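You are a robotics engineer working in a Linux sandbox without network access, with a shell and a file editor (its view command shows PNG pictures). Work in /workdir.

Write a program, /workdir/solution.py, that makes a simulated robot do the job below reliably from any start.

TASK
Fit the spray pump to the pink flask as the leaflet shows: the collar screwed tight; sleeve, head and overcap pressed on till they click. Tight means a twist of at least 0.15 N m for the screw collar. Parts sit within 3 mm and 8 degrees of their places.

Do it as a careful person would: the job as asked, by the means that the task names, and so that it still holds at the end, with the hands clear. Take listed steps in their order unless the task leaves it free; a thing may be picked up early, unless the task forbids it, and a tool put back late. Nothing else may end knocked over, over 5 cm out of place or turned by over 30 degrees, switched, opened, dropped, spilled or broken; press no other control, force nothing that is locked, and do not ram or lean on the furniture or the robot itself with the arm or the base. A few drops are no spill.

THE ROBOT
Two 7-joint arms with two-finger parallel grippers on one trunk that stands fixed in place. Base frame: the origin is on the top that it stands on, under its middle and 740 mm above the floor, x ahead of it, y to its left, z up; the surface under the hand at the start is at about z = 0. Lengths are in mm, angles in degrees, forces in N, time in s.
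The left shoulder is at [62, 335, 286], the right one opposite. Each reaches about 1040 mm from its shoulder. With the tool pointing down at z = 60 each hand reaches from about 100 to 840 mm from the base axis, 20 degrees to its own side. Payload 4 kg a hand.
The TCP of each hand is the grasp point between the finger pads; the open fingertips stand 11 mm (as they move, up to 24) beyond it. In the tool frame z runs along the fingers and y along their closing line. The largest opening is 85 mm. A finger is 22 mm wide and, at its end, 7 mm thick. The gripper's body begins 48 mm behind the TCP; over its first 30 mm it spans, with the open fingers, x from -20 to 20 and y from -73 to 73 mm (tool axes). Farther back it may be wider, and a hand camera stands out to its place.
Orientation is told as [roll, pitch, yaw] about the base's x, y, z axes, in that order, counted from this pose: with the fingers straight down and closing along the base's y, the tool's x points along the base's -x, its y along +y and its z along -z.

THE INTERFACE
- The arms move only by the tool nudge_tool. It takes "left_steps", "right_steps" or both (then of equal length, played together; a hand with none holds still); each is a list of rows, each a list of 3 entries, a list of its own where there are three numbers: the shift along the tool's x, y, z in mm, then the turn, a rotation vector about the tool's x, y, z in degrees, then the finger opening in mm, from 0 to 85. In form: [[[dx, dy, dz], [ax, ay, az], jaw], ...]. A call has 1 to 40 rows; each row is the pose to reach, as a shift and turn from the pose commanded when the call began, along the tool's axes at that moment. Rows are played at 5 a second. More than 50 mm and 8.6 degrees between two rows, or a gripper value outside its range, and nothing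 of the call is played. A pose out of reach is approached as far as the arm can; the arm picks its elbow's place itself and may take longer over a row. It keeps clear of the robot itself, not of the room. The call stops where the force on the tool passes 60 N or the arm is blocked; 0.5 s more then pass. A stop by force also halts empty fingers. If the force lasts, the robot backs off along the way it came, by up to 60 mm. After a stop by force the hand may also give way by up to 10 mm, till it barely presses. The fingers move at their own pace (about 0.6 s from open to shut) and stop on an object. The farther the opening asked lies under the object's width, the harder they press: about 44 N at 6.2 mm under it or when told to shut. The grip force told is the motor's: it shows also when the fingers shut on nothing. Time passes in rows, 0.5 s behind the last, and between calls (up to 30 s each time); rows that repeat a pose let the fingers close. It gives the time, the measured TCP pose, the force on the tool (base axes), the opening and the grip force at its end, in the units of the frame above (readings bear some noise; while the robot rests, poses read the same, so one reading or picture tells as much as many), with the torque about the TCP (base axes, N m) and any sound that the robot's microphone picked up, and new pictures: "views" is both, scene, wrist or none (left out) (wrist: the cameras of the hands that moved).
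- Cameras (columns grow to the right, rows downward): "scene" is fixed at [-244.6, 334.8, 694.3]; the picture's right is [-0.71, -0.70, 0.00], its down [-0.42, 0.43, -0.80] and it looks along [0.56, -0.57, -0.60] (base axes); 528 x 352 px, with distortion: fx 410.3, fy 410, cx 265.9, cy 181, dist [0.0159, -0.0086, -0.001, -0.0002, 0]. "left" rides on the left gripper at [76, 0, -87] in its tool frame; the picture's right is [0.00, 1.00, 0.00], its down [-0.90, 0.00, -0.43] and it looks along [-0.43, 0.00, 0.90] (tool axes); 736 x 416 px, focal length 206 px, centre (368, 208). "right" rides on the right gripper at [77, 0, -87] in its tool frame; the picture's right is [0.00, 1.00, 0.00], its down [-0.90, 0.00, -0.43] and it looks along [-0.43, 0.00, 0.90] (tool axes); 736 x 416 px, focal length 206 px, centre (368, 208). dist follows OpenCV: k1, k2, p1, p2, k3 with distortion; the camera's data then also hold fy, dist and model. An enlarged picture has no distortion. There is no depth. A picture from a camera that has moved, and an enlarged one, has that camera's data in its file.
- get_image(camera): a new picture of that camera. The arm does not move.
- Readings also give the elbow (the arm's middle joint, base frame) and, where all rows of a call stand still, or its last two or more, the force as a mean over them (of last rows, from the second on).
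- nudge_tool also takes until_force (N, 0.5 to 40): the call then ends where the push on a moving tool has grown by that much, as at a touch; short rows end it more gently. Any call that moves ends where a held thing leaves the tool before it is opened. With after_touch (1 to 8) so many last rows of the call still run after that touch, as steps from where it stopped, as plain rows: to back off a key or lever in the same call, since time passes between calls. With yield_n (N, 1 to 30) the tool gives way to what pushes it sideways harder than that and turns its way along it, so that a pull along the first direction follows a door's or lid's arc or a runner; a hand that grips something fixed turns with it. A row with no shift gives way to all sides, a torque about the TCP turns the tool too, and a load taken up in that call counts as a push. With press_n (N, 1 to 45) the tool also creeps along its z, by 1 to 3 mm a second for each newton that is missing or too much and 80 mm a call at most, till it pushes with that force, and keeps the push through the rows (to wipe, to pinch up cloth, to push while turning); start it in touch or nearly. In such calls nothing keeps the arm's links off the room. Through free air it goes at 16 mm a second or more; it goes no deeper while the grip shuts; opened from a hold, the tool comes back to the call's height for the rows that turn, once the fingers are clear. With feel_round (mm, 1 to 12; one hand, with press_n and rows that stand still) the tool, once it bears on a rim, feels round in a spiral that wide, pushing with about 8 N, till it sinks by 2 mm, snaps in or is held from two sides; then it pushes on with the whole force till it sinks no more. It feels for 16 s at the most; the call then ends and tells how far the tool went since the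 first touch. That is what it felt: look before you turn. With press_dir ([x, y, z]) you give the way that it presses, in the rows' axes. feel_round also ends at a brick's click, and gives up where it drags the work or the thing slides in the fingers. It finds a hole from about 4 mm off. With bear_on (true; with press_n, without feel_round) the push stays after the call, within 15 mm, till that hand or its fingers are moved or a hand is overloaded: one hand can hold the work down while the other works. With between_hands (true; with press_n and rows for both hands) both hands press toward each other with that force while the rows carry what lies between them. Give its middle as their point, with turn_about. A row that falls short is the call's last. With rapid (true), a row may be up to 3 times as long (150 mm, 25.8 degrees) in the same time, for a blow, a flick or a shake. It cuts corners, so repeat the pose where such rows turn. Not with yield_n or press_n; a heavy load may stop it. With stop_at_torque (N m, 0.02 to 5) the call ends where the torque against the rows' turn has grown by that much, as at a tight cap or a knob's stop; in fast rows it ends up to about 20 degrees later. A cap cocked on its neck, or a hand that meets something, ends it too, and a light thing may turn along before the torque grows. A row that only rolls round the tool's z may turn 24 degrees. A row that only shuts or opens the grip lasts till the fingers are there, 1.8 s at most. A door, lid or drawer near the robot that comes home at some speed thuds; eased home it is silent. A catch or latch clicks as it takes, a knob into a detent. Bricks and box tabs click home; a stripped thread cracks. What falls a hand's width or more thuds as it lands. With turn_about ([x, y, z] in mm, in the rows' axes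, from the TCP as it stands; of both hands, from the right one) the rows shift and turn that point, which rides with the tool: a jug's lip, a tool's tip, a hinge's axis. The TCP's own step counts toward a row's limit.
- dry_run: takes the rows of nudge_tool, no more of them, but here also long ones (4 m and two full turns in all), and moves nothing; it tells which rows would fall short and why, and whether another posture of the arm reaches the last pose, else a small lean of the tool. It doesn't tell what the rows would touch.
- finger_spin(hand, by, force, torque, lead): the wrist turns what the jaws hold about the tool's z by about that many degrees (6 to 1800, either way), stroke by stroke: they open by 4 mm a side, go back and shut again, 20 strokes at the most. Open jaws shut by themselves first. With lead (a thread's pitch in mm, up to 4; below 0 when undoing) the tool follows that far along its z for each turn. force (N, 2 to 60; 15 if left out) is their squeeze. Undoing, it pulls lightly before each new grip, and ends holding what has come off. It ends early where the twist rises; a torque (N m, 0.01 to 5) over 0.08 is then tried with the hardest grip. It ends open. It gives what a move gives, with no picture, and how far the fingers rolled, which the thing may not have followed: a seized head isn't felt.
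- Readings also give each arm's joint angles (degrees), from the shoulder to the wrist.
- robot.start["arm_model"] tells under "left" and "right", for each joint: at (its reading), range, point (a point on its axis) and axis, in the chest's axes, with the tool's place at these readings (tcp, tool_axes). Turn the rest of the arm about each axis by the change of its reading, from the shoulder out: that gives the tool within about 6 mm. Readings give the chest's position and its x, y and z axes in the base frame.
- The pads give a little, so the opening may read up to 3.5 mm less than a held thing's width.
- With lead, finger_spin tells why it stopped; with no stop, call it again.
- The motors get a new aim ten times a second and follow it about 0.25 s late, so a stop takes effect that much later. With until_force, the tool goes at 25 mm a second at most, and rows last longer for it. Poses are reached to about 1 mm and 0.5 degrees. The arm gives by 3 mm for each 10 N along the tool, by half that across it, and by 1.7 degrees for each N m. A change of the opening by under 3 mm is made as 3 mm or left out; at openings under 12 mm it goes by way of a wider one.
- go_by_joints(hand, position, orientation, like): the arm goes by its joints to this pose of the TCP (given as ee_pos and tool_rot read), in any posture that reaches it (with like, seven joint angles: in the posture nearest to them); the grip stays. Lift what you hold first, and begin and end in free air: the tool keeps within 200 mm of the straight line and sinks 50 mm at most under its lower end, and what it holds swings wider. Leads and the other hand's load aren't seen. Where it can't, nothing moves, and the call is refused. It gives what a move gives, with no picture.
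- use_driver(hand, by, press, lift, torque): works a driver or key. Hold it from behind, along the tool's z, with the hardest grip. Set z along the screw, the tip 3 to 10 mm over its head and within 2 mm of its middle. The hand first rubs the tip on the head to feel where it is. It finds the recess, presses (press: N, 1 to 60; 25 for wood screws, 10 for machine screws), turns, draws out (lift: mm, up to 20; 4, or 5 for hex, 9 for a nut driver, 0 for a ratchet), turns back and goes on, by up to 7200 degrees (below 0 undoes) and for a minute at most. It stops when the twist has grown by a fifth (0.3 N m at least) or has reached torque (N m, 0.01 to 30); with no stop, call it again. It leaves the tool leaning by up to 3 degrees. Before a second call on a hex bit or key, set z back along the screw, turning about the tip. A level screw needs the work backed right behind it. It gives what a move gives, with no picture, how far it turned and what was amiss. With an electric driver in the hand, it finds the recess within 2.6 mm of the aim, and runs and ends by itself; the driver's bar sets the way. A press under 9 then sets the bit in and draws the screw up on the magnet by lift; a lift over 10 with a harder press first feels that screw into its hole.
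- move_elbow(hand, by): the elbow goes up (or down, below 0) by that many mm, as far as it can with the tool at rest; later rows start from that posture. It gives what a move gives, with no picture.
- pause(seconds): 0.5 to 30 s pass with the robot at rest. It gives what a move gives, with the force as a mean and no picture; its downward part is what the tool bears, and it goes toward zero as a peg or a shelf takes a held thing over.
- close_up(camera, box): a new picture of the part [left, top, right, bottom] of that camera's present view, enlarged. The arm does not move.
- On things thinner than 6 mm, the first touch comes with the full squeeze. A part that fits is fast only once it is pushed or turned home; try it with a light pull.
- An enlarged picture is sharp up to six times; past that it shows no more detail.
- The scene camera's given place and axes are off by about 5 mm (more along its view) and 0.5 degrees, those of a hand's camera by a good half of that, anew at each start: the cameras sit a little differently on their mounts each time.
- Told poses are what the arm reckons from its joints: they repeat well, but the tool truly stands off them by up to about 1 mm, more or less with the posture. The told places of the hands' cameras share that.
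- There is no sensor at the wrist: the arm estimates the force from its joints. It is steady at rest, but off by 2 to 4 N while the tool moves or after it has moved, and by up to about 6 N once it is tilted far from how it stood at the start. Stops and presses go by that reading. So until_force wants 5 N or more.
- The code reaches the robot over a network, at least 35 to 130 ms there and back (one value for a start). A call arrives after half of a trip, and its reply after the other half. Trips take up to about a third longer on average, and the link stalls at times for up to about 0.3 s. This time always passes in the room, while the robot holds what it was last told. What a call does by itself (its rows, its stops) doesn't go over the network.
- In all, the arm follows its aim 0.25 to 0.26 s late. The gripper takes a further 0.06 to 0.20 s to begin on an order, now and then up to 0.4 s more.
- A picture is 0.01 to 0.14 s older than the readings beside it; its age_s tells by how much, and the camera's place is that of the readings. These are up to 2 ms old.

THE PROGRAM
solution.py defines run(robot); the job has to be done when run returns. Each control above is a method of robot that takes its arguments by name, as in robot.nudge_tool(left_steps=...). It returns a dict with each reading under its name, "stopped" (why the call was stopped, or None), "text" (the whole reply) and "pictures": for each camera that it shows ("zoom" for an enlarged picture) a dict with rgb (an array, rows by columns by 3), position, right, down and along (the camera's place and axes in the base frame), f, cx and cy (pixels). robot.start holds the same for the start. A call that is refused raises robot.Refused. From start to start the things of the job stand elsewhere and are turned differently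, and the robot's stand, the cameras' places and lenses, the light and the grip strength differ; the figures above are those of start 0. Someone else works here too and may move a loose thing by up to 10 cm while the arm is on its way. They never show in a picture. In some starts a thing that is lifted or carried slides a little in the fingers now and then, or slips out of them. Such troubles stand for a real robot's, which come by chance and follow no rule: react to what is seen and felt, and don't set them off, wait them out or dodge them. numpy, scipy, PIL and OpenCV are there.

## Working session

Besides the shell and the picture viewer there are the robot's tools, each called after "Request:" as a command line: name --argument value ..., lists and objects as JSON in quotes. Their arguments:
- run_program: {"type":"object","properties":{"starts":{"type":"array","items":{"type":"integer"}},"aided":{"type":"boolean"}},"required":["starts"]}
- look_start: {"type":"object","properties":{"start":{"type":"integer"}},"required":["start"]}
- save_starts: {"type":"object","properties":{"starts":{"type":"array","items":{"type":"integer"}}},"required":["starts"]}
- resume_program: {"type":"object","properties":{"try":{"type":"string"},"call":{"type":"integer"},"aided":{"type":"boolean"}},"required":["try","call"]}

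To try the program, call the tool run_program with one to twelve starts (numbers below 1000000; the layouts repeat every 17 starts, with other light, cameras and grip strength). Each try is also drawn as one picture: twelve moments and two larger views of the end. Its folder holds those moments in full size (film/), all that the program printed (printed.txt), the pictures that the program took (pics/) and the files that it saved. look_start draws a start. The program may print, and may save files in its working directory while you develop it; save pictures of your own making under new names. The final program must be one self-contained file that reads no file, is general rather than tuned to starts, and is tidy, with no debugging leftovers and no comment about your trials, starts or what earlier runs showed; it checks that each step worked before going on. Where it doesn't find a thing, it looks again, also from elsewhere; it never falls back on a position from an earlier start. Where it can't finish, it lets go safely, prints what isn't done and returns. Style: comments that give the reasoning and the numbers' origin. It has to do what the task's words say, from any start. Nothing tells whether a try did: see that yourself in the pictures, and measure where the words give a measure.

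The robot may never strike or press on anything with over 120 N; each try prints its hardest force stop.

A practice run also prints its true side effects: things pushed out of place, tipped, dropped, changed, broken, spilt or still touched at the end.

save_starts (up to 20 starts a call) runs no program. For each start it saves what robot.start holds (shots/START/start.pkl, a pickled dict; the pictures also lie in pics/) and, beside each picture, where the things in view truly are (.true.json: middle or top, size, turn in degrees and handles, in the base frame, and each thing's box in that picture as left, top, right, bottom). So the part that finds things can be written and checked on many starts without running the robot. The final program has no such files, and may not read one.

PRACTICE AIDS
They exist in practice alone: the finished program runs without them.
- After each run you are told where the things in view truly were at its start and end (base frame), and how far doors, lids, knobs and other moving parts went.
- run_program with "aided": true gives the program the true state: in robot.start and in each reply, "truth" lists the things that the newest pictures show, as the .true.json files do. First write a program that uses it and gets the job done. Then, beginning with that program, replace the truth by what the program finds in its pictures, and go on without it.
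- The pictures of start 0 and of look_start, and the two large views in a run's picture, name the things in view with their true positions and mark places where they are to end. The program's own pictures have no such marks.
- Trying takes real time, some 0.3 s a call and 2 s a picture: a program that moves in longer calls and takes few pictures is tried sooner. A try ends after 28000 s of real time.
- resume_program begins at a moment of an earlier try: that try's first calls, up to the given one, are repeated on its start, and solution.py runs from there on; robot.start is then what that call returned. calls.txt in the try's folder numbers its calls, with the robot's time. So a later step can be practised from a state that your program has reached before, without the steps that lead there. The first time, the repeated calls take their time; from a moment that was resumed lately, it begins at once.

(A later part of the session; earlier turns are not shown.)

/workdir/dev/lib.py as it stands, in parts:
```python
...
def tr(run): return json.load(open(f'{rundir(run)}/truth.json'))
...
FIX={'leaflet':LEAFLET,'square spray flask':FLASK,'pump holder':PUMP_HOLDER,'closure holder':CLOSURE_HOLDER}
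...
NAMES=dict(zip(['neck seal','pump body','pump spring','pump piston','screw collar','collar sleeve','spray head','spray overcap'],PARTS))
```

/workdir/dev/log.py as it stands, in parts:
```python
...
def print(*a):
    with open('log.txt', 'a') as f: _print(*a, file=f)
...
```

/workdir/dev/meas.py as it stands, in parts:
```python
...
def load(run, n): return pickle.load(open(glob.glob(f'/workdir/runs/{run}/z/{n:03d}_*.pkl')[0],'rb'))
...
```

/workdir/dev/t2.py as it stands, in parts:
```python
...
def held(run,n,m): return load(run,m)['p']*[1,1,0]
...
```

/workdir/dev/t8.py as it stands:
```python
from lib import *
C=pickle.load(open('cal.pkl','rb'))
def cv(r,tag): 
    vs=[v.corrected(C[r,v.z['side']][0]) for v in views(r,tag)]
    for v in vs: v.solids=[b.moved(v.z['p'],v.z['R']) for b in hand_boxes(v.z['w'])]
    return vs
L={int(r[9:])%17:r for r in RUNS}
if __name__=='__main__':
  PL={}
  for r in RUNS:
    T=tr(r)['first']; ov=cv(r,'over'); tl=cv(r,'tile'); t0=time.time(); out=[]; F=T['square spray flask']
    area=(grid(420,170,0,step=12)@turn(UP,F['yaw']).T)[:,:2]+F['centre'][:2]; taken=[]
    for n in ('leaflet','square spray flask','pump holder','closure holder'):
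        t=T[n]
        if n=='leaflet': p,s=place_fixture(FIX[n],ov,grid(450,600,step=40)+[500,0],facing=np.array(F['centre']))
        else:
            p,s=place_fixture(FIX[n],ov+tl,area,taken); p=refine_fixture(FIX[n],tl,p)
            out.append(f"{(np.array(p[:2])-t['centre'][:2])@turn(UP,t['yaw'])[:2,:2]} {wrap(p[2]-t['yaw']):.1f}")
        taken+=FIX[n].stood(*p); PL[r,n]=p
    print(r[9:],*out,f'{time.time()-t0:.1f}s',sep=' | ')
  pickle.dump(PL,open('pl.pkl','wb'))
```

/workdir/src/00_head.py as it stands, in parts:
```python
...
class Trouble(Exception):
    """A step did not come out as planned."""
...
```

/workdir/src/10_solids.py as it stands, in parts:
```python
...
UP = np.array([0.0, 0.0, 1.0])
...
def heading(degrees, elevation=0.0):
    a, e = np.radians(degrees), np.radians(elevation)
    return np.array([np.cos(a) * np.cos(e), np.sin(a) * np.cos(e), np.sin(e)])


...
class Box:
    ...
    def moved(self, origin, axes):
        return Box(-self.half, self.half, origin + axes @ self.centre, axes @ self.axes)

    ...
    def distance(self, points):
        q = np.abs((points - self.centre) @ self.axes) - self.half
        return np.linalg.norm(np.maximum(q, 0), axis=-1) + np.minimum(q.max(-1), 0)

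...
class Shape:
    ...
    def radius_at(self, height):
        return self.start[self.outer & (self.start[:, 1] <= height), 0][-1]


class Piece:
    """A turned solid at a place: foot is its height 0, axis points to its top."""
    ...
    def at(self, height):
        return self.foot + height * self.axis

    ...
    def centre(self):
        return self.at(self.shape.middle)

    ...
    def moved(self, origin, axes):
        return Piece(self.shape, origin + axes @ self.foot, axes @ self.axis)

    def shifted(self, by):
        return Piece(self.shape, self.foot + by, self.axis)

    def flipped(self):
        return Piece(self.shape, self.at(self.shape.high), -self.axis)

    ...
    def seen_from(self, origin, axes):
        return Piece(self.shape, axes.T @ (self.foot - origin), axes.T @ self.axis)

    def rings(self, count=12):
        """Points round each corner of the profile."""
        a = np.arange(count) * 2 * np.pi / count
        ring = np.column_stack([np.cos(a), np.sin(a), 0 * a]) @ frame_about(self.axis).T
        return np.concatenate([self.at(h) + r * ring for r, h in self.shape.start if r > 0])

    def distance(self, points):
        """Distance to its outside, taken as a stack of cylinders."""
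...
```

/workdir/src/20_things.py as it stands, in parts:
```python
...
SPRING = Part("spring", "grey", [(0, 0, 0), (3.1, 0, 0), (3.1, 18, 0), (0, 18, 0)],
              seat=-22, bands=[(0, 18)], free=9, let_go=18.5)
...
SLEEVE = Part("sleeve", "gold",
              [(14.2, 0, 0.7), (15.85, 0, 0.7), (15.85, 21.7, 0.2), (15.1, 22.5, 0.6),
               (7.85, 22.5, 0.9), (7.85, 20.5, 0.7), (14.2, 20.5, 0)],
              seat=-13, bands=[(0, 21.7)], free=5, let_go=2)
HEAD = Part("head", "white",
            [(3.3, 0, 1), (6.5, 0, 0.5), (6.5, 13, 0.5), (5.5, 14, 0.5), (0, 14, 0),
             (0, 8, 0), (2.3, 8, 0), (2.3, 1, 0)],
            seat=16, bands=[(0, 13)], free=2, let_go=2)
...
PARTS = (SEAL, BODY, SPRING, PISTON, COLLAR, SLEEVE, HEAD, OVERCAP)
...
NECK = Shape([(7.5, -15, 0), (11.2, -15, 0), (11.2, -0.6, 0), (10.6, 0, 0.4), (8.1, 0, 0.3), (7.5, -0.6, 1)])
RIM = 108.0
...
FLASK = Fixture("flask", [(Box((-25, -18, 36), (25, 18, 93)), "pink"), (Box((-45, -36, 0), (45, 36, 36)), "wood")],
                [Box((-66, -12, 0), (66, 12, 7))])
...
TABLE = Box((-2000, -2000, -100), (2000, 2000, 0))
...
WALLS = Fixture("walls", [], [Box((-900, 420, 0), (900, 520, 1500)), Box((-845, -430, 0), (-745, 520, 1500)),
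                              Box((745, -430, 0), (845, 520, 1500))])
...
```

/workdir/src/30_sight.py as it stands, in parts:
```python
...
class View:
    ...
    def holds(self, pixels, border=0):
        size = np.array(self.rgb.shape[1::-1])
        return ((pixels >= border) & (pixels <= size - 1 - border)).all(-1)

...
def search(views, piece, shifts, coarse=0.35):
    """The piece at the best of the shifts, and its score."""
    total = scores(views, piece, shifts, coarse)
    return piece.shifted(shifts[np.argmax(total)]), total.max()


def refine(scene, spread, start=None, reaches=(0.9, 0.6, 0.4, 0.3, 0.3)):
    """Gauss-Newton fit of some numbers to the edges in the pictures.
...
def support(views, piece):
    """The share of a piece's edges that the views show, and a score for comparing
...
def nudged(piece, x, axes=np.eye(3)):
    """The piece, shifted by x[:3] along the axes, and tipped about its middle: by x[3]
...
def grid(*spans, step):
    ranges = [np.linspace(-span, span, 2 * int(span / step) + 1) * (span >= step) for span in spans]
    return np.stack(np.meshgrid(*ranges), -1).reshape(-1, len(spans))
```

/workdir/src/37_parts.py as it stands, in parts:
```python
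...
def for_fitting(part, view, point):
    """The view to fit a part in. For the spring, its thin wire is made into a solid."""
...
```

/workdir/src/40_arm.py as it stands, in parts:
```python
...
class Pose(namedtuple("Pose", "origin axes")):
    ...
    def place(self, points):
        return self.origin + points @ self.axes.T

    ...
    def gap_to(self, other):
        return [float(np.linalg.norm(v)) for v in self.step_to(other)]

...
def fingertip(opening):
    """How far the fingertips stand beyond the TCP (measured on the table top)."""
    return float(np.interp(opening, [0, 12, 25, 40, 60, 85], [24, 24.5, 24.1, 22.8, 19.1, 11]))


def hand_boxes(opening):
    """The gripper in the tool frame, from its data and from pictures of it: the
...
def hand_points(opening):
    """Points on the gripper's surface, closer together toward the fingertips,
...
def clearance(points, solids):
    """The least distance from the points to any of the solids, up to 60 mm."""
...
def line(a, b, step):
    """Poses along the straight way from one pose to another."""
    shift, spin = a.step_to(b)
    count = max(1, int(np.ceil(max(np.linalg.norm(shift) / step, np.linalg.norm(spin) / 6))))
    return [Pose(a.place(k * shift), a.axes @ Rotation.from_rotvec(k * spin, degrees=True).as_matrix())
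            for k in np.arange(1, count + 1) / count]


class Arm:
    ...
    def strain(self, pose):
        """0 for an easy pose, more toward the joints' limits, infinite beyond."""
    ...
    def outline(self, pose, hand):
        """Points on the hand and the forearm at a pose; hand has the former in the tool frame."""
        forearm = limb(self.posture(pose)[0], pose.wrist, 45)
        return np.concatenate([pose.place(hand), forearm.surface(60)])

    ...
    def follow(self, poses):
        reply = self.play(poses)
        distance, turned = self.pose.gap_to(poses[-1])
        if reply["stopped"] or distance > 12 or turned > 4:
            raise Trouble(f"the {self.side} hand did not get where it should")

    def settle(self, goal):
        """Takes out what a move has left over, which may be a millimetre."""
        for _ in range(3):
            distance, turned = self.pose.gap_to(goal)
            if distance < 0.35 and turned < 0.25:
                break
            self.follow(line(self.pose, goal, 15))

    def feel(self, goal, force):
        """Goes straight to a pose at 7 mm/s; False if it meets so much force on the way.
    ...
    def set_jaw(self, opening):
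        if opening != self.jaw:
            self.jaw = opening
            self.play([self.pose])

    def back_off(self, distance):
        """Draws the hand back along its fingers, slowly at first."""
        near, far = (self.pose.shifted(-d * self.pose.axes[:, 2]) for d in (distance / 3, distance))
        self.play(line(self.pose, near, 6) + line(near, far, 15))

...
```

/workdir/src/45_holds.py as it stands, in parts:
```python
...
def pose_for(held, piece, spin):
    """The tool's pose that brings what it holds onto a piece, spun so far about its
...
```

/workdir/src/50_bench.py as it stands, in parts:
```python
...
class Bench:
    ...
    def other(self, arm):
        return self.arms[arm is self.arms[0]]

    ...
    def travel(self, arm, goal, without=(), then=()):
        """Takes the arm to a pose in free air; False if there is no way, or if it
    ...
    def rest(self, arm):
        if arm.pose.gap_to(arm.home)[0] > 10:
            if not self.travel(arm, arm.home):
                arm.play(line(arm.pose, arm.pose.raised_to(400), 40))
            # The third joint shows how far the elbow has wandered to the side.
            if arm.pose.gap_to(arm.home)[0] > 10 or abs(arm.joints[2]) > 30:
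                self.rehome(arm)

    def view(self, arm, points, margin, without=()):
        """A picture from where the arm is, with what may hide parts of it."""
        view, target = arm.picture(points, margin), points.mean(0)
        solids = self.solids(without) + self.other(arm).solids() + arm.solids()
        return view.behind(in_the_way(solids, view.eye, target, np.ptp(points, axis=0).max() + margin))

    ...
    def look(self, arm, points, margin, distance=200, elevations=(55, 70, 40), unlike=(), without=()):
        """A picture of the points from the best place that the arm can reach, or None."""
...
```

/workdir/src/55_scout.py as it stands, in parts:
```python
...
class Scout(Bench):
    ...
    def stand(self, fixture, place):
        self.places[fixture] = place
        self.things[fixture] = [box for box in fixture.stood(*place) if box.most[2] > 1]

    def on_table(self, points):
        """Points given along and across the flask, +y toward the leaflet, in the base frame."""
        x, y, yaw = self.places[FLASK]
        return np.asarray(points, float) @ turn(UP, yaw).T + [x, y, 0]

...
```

```bash
cd /workdir/dev
cat > ../src/60_handling.py <<'E'


# ---------------------------------------------------------------------------
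# Picking up and setting down
# ---------------------------------------------------------------------------

# How far the hand stands back from a grasp for its last look.
STAND_BACK = 45.0

Grasp = namedtuple("Grasp", "arm piece hold spin opening")


class Hands:
    """An open or shut gripper's surface, as its fingers and the bulk behind them."""

    def __init__(self, *openings):
        points = np.concatenate([hand_points(opening) for opening in openings])
        front = points[:, 2] > fingertip(max(openings)) - 42
        self.fingers, self.bulk = points[front], hand_points(max(openings))
        self.bulk = self.bulk[self.bulk[:, 2] <= fingertip(max(openings)) - 42]

    def room(self, pose, solids):
        """The gap to the solids. The bulk is known less well than the fingers, by 4 mm."""
        return min(clearance(pose.place(self.fingers), solids), clearance(pose.place(self.bulk), solids) - 4)


class Handler(Scout):
    """Takes loose parts, however they lie, and brings them to a goal.

    Goals are pairs of a piece and the hand's spin about it.
    """

    def __init__(self, robot):
        super().__init__(robot)
        self.width = self.opening = 0.0

    def placings(self, arm, held, opening, goals, without, rise=45):
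        """The poses that bring a held piece to a goal and so far over it, with
        their costs, the easiest first."""
        options = []
        for goal, spin in goals:
            pose = pose_for(held, goal, spin)
            if pose.tilt < 100:
                # From underneath, the camera would not see where the part goes.
                under = max(-pose.axes[2, 0] - 0.3, 0)
                options.append((max(arm.strain(pose), arm.strain(pose.shifted(rise * UP)))
                                + pose.tilt / 60 + 2 * under, pose))
        hands, solids = Hands(opening), [TABLE] + self.solids(without)
        for cost, pose in sorted(options, key=lambda option: option[0]):
            if cost < np.inf and hands.room(pose, solids) > 0.3:
                gap = clearance(arm.outline(pose, hands.bulk), solids)
                if gap > 8:
                    yield cost, pose

    def table_goals(self, arm, piece, lying):
        """Goals on the free spot of the table that is handiest for an arm."""
        spots, solids = self.on_table(grid(360, 150, 0, step=30)), self.solids(self.loose[:1])
        room = np.min([solid.distance(spots + 15 * UP) for solid in solids], axis=0)
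        spot = spots[np.argmax(3 * np.minimum(room, 110) - np.linalg.norm(spots - piece.centre, axis=1) / 5
                               - np.abs(np.linalg.norm((spots - arm.shoulder)[:, :2], axis=1) - 400) / 2)]
        shape = piece.shape
        if not lying:
            return [(Piece(shape, spot), spin) for spin in range(0, 360, 20)]
        return [(Piece(shape, spot + shape.radius * UP - shape.middle * heading(bearing), heading(bearing)), spin)
                for bearing in range(0, 360, 20) for spin in (0, 180)]

    def grasps(self, part, piece, goals, lying, free):
        """Grasps that are clear of everything both here and at an arm's goals, the best first."""
        pieces = [piece, piece.flipped()] if part is SPRING else [piece]
        without = [part, NECK, *(other for other in PARTS if other not in self.loose)]
        near = [solid for solid in self.solids([part]) if solid.distance(piece.centre) < 400]
        wide, queue, count = 2 * part.shape.radius, [], itertools.count()
        for lean in range(-165, 181, 15):
            ways = holds(part, lean, lying, free)
            for arm in self.arms if ways else ():
                placing = next(self.placings(arm, ways[0].held, wide + 10, goals[arm], without), None)
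                for end, spin in itertools.product(pieces, range(0, 360, 6)) if placing else ():
                    pose = pose_for(ways[0].held, end, spin)
                    if pose.tilt < 70:
                        back = pose.shifted(-STAND_BACK * pose.axes[:, 2])
                        cost = placing[0] + pose.tilt / 25 + max(
                            arm.strain(pose), arm.strain(back), arm.strain(back.shifted(80 * UP)))
                        if cost < np.inf:
                            queue.append((cost + ways[0].cost, next(count), Grasp(arm, end, None, spin, None), ways))
        heapq.heapify(queue)
        hands = {(width, gap): Hands(width, wide + gap) for gap in (10, 5)
                 for width in {2 * part.shape.radius_at(np.mean(band)) for band in part.bands}}

        # Each stance waits in the queue with the least that it may cost, and
        # returns to it with its true cost once its best hold is known.
        while queue:
            least, _, grasp, ways = heapq.heappop(queue)
            if grasp.hold:
                yield grasp
                continue
            best = np.inf, None
            for hold in ways:
                if hold.cost >= best[0]:
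                    break
                pose = pose_for(hold.held, grasp.piece, grasp.spin)
                hand = hands[hold.width, 10]
                low = (hand.fingers @ pose.axes[2]).min() + pose.origin[2]
                if low < 0.2 or (hand.bulk @ pose.axes[2]).min() + pose.origin[2] < 4:
                    continue
                for gap in (10, 5):
                    room = hands[hold.width, gap].room(pose, near)
                    cost = hold.cost + max(5 - room, 0) + (10 - gap) / 5 + max(1.5 - low, 0) / 3
                    if (room > 0.7 and cost < best[0]
                            and clearance(hold.held.rings(16), hand_boxes(hold.width + 1)) > 0):
                        best = cost, grasp._replace(hold=hold, opening=wide + gap)
                    if room > 5 or room < -3:
                        break
                if room < -30:
                    break
            if best[1]:
                heapq.heappush(queue, (least - ways[0].cost + best[0], next(count), best[1], ways))

    def pick(self, part, piece, goals, lying, free):
        """Takes the part in a grasp that suits the goals. Gives the arm, or None if there is no such grasp."""
        for grasp in itertools.islice(self.grasps(part, piece, goals, lying, free), 30):
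            arm, pose = grasp.arm, pose_for(grasp.hold.held, grasp.piece, grasp.spin)
            back = pose.shifted(-STAND_BACK * pose.axes[:, 2])
            self.rest(self.other(arm))
            arm.set_jaw(grasp.opening)
            if self.travel(arm, back, then=[pose, pose.shifted(90 * UP)]):
                self.take(part, grasp)
                return arm
        return None

    def take(self, part, grasp):
        arm, hold, piece = grasp.arm, grasp.hold, grasp.piece
        # A look from the posture of the grasp shares its errors, and shows whether the part is still there.
        views = [for_fitting(part, self.view(arm, piece.rings()[piece.rings()[:, 2] > piece.most[2] - 45], 10,
                                             [part]), piece.centre)]
        piece, _ = search(views, piece, grid(6, 6, 0, step=0.3))
        piece = nudged(piece, refine(lambda x: [(views[0], nudged(piece, x))],
                                     [1, 1, 0.02, 2 * abs(np.sin(np.radians(piece.tilt))) + 0.02, 0.02]))
        if support(views, piece)[0] < 0.33:
            raise Trouble(f"the {part.name} has been moved")
        pose = pose_for(hold.held, piece, grasp.spin)
        near = pose.shifted(-min(piece.most[2] - piece.least[2] + 8, 30) * pose.axes[:, 2])
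        arm.follow(line(arm.pose, near, 10))
        arm.settle(near)
        if not arm.feel(pose, 7):
            # Touching the table a little early does no harm.
            if arm.pose.gap_to(pose)[0] > 2.5:
                raise Trouble(f"the fingers met something beside the {part.name}")
        else:
            arm.settle(pose)
        # 4 mm under its width make about 19 N.
        arm.set_jaw(max(hold.width - 4, 0))
        self.width, self.opening = hold.width, grasp.opening
        if not hold.width - 2.5 < arm.opening < hold.width + 2:
            raise Trouble(f"the fingers did not close on the {part.name}")
        arm.held = piece.seen_from(*arm.pose)
        del self.things[part]
        # Straight up, and slowly till it is out of any socket.
        clear = max([box.most[2] for box in self.solids() if box.distance(piece.centre) < 1], default=0)
        first = arm.pose.shifted((max(clear - piece.least[2], 0) + 12) * UP)
        arm.follow(line(arm.pose, first, 6) + line(first, first.shifted(25 * UP), 15))

    def carry(self, arm, goals, rise):
        """Takes what the arm holds to so far over the first goal that it can get to; gives the pose at that goal."""
        without = [NECK, *(part for part in PARTS if part not in self.loose)]
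        for by_home in (False, True):
            if by_home and not self.travel(arm, arm.home):
                break
            for _, pose in itertools.islice(self.placings(arm, arm.held, self.opening, goals, without, rise), 8):
                if self.travel(arm, pose.shifted(rise * UP), then=[pose]):
                    return pose
        raise Trouble("there is no way to carry the part")

    def let_go(self, arm):
        arm.held = None
        arm.set_jaw(max(self.opening, arm.opening + 5))
        arm.back_off(STAND_BACK)

    def set_down(self, arm, part, goals):
        """Puts the held part on the table, feeling for it."""
        pose = self.carry(arm, goals, 45)
        arm.follow(line(arm.pose, pose.shifted(12 * UP), 8))
        arm.feel(pose.shifted(-2 * UP), 5)
        piece = arm.held.moved(*arm.pose)
        self.things[part], self.spots[part] = [piece], [piece.centre]
        self.let_go(arm)
E
cat > t19.py <<'E'
from t8 import *
PL=pickle.load(open('pl.pkl','rb')); RR=pickle.load(open('rec.pkl','rb'))
class R:
    def __init__(s,l): s.start=pickle.load(open(f'/workdir/shots/{l}/start.pkl','rb'))
def bench(l):
    r=L[l]; T=tr(r)['first']; b=Handler(R(l))
    for n,f in FIX.items(): b.stand(f,np.array(T[n]['centre'][:2]+[T[n]['yaw']]))
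    b.stand(WALLS,b.places[FLASK]); b.rim=np.append(b.places[FLASK][:2],RIM); b.things[NECK]=[Piece(NECK,b.rim)]
    P={}
    for n,p in NAMES.items():
        pc=Piece(p.shape,*RR[r][n]); t=tr(r)['last'][n]
        if l==7 and p is SLEEVE: pc=Piece(p.shape,T[n]['centre'][:2]+[0.])
        else: pc=pc.shifted(np.array(t['centre'])-pc.at(p.shape.high/2) if (l,p)!=(6,HEAD) else 0)
        z=pc.rings(24)[:,2].min(); lv=np.array([0,8,12,16]); pc=pc.shifted(UP*(lv-z)[np.argmin(abs(lv-z))])
        P[p]=pc; b.things[p]=[pc]
    return b,P
def first(b,p,pc):
    g=[(Piece(p.shape,b.rim+(p.seat+p.let_go)*UP),s) for s in range(0,360,15)]
    for name,goals,lying,free in (('F',{a:g for a in b.arms},False,p.free),('S',{a:b.table_goals(a,pc,False) for a in b.arms},False,1),('L',{a:b.table_goals(a,pc,True) for a in b.arms},True,1)):
        gr=next(b.grasps(p,pc,goals,lying,free),None)
        if gr: return name,gr
    return None,None
def job(l):
    b,P=bench(l); out=[]
    for p in PARTS:
        t0=time.time(); name,g=first(b,p,P[p])
        if g:
            pose=pose_for(g.hold.held,g.piece,g.spin); h=g.hold.held; lean=np.degrees(np.arctan2(h.axis[0],-h.axis[2]))
            room=Hands(g.hold.width,g.opening).room(pose,b.solids([p])); low=pose.place(hand_points(g.hold.width))[:,2].min()
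            if l==1 or name!='F' or abs(lean)>1 or room<5 or g.hold.cost>1 or pose.tilt>2: out.append(f"{p.name} {name}{g.arm.side[0]} a{lean:.0f} t{pose.tilt:.0f} c{g.hold.cost:.1f} x{h.centre[0]:.1f} room{room:.1f} low{low:.1f} {time.time()-t0:.0f}s")
        else: out.append(p.name+f' NONE {time.time()-t0:.0f}s')
        b.loose.remove(p); b.things[p]=[Piece(p.shape,b.rim+p.seat*UP)]
    return l,out
if __name__=='__main__':
    from multiprocessing import Pool
    with Pool(2) as Q:
        for l,out in Q.imap(job,range(17)): print(l,*out,sep=' | ')
E
time OMP_NUM_THREADS=1 timeout 500 python3 t19.py
```

```text
0 | collar Fl a15 t15 c0.0 x-0.7 room5.6 low5.7 3s | sleeve Fl a30 t30 c0.0 x-1.9 room26.1 low5.1 1s | head Fl a-15 t15 c0.6 x5.5 room44.8 low2.2 1s
1 | seal Fr a0 t0 c0.1 x0.0 room15.0 low4.5 1s | pump body Fr a-15 t15 c0.1 x8.5 room9.4 low91.4 1s | spring Fr a0 t0 c1.0 x0.0 room20.8 low9.0 1s | piston Fr a0 t0 c0.0 x0.0 room9.8 low30.0 1s | collar Lr a150 t30 c0.0 x1.8 room17.0 low8.0 2s | sleeve Fl a0 t0 c0.0 x0.0 room7.7 low8.3 5s | head Fr a-15 t15 c0.6 x5.5 room9.4 low2.2 1s | overcap Fl a0 t0 c0.0 x0.0 room14.3 low26.1 2s
2 | head Fl a0 t4 c2.5 x7.0 room5.1 low18.8 25s | overcap Fl a-90 t0 c0.0 x8.2 room22.4 low11.6 1s
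3 | spring Lr a-90 t0 c3.6 x-14.6 room4.8 low1.0 10s
4
5 | collar Fl a30 t9 c0.0 x-1.3 room5.0 low8.6 1s | sleeve Fl a15 t15 c0.0 x-1.1 room5.0 low6.9 1s | head Fl a15 t15 c0.6 x-5.5 room27.9 low2.2 1s
6 | seal Fr a-15 t15 c0.3 x4.9 room9.6 low4.7 1s | overcap Fr a-15 t15 c0.0 x3.7 room35.1 low26.3 1s
7 | pump body Fr a45 t45 c0.1 x-23.5 room7.0 low89.0 1s | piston Fr a15 t15 c0.1 x-2.7 room10.1 low30.2 1s | collar Fl a15 t15 c0.0 x-0.7 room26.9 low5.7 1s
8 | pump body Fr a15 t15 c0.1 x-8.5 room9.4 low91.4 1s | head Fl a0 t0 c0.4 x0.0 room5.0 low2.0 5s
9 | collar Fr a-15 t15 c0.0 x0.7 room43.4 low5.7 1s | sleeve Fr a-15 t15 c0.0 x1.1 room8.6 low6.9 1s
10 | pump body Fl a-15 t15 c0.1 x8.5 room9.4 low91.4 1s | head Fl a0 t0 c2.6 x-9.3 room5.1 low2.0 20s | overcap Fr a-15 t15 c0.0 x3.7 room41.1 low26.3 1s
11 | seal Fr a15 t15 c0.3 x-4.9 room21.1 low4.7 1s | pump body Fr a15 t15 c0.1 x-8.5 room9.4 low91.4 1s | sleeve Fl a0 t0 c0.0 x0.0 room5.0 low8.3 4s | head NONE 17s
12 | collar Fl a-90 t0 c0.1 x3.6 room13.6 low6.7 1s | overcap Fl a-90 t0 c0.0 x8.2 room19.2 low11.6 1s
13 | pump body Fr a15 t15 c0.1 x-8.5 room9.4 low91.4 1s | overcap Fl a-15 t15 c0.0 x3.7 room33.5 low26.3 1s
14 | seal Fl a-15 t15 c0.3 x4.9 room5.8 low4.7 1s | pump body Fl a-15 t15 c0.1 x8.5 room9.4 low91.4 1s | spring Fl a-15 t15 c1.2 x5.3 room5.9 low9.2 1s | overcap Fl a-75 t15 c0.0 x0.3 room30.2 low10.1 1s
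15 | seal Fl a-15 t15 c0.3 x4.9 room41.7 low4.7 1s | pump body Fl a-15 t15 c0.1 x8.5 room9.4 low91.4 1s
16 | pump body Fl a-15 t15 c0.1 x8.5 room9.4 low91.4 1s | spring Fr a15 t15 c1.2 x-5.3 room16.9 low9.2 1s | sleeve Fl a-15 t15 c0.0 x1.1 room7.2 low8.8 1s
real	2m42.858s
user	5m12.523s
sys	0m0.238s
```

```bash
cd /workdir; ls -la . src dev; wc -l src/*.py
```

```text
.:
total 104
drwxr-xr-x  9 agent agent  4096 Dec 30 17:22 .
drwxr-xr-x 22 root  root   4096 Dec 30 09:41 ..
drwxr-xr-x  2 agent agent  4096 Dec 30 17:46 __pycache__
drwxr-xr-x  2 agent agent  4096 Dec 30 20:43 dev
-rw-r--r--  1 agent agent 19014 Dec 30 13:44 layouts.txt
drwxr-xr-x  2 agent agent  4096 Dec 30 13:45 pics
drwxr-xr-x 34 agent agent  4096 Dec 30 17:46 runs
drwxr-xr-x 19 agent agent  4096 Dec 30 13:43 shots
-rw-r--r--  1 agent agent 46639 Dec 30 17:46 solution.py
drwxr-xr-x  2 agent agent  4096 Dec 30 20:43 src
drwxr-xr-x  3 agent agent  4096 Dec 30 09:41 start0

dev:
total 200
drwxr-xr-x 2 agent agent  4096 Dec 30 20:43 .
drwxr-xr-x 9 agent agent  4096 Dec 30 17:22 ..
-rw-r--r-- 1 agent agent  3377 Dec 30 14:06 base.py
-rwxr-xr-x 1 agent agent   157 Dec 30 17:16 build.sh
-rw-r--r-- 1 agent agent  5121 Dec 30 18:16 cal.pkl
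-rw-r--r-- 1 agent agent   176 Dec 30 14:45 calL10.npy
-rw-r--r-- 1 agent agent  2633 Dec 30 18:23 lib.py
-rw-r--r-- 1 agent agent  1594 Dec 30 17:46 log.py
-rw-r--r-- 1 agent agent  2543 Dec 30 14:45 meas.py
-rwxr-xr-x 1 agent agent   740 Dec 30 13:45 mont.py
-rw-r--r-- 1 agent agent  4532 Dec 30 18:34 pl.pkl
-rw-r--r-- 1 agent agent 21241 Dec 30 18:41 rec.pkl
-rw-r--r-- 1 agent agent 24283 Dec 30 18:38 sight.pkl
-rw-r--r-- 1 agent agent   353 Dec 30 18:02 sub.py
-rw-r--r-- 1 agent agent  1085 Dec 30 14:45 t1.py
-rw-r--r-- 1 agent agent   781 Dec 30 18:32 t10.py
-rw-r--r-- 1 agent agent  1126 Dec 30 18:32 t11.py
-rw-r--r-- 1 agent agent   520 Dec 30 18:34 t12.py
-rw-r--r-- 1 agent agent   599 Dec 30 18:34 t13.py
-rw-r--r-- 1 agent agent   765 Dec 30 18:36 t14.py
-rw-r--r-- 1 agent agent   575 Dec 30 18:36 t15.py
-rw-r--r-- 1 agent agent  1371 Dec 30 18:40 t16.py
-rw-r--r-- 1 agent agent   468 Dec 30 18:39 t17.py
-rw-r--r-- 1 agent agent   895 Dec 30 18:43 t18.py
-rw-r--r-- 1 agent agent  2190 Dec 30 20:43 t19.py
-rw-r--r-- 1 agent agent   876 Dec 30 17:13 t2.py
-rw-r--r-- 1 agent agent  2951 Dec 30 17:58 t3.py
-rw-r--r-- 1 agent agent   740 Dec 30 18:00 t4.py
-rw-r--r-- 1 agent agent   967 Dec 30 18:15 t5.py
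-rw-r--r-- 1 agent agent   638 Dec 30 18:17 t6.py
-rw-r--r-- 1 agent agent   352 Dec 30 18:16 t7.py
-rw-r--r-- 1 agent agent  1068 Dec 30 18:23 t8.py
-rw-r--r-- 1 agent agent   618 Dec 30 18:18 t9.py
-rw-r--r-- 1 agent agent   204 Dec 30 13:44 truth.py
-rw-r--r-- 1 agent agent  3124 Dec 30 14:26 x1.py
-rw-r--r-- 1 agent agent  2284 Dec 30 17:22 x2.py

src:
total 112
drwxr-xr-x 2 agent agent  4096 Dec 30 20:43 .
drwxr-xr-x 9 agent agent  4096 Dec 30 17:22 ..
-rw-r--r-- 1 agent agent   488 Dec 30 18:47 00_head.py
-rw-r--r-- 1 agent agent 10750 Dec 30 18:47 10_solids.py
-rw-r--r-- 1 agent agent  5245 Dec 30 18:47 20_things.py
-rw-r--r-- 1 agent agent 10706 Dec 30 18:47 30_sight.py
-rw-r--r-- 1 agent agent  7187 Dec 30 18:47 35_finding.py
-rw-r--r-- 1 agent agent  8843 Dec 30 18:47 37_parts.py
-rw-r--r-- 1 agent agent 13941 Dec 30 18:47 40_arm.py
-rw-r--r-- 1 agent agent  2665 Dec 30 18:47 45_holds.py
-rw-r--r-- 1 agent agent  6363 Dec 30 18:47 50_bench.py
-rw-r--r-- 1 agent agent  7986 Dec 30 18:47 55_scout.py
-rw-r--r-- 1 agent agent  9763 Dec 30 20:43 60_handling.py
   20 src/00_head.py
  244 src/10_solids.py
   95 src/20_things.py
  227 src/30_sight.py
  153 src/35_finding.py
  163 src/37_parts.py
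  292 src/40_arm.py
   53 src/45_holds.py
  129 src/50_bench.py
  146 src/55_scout.py
  185 src/60_handling.py
 1707 total
```

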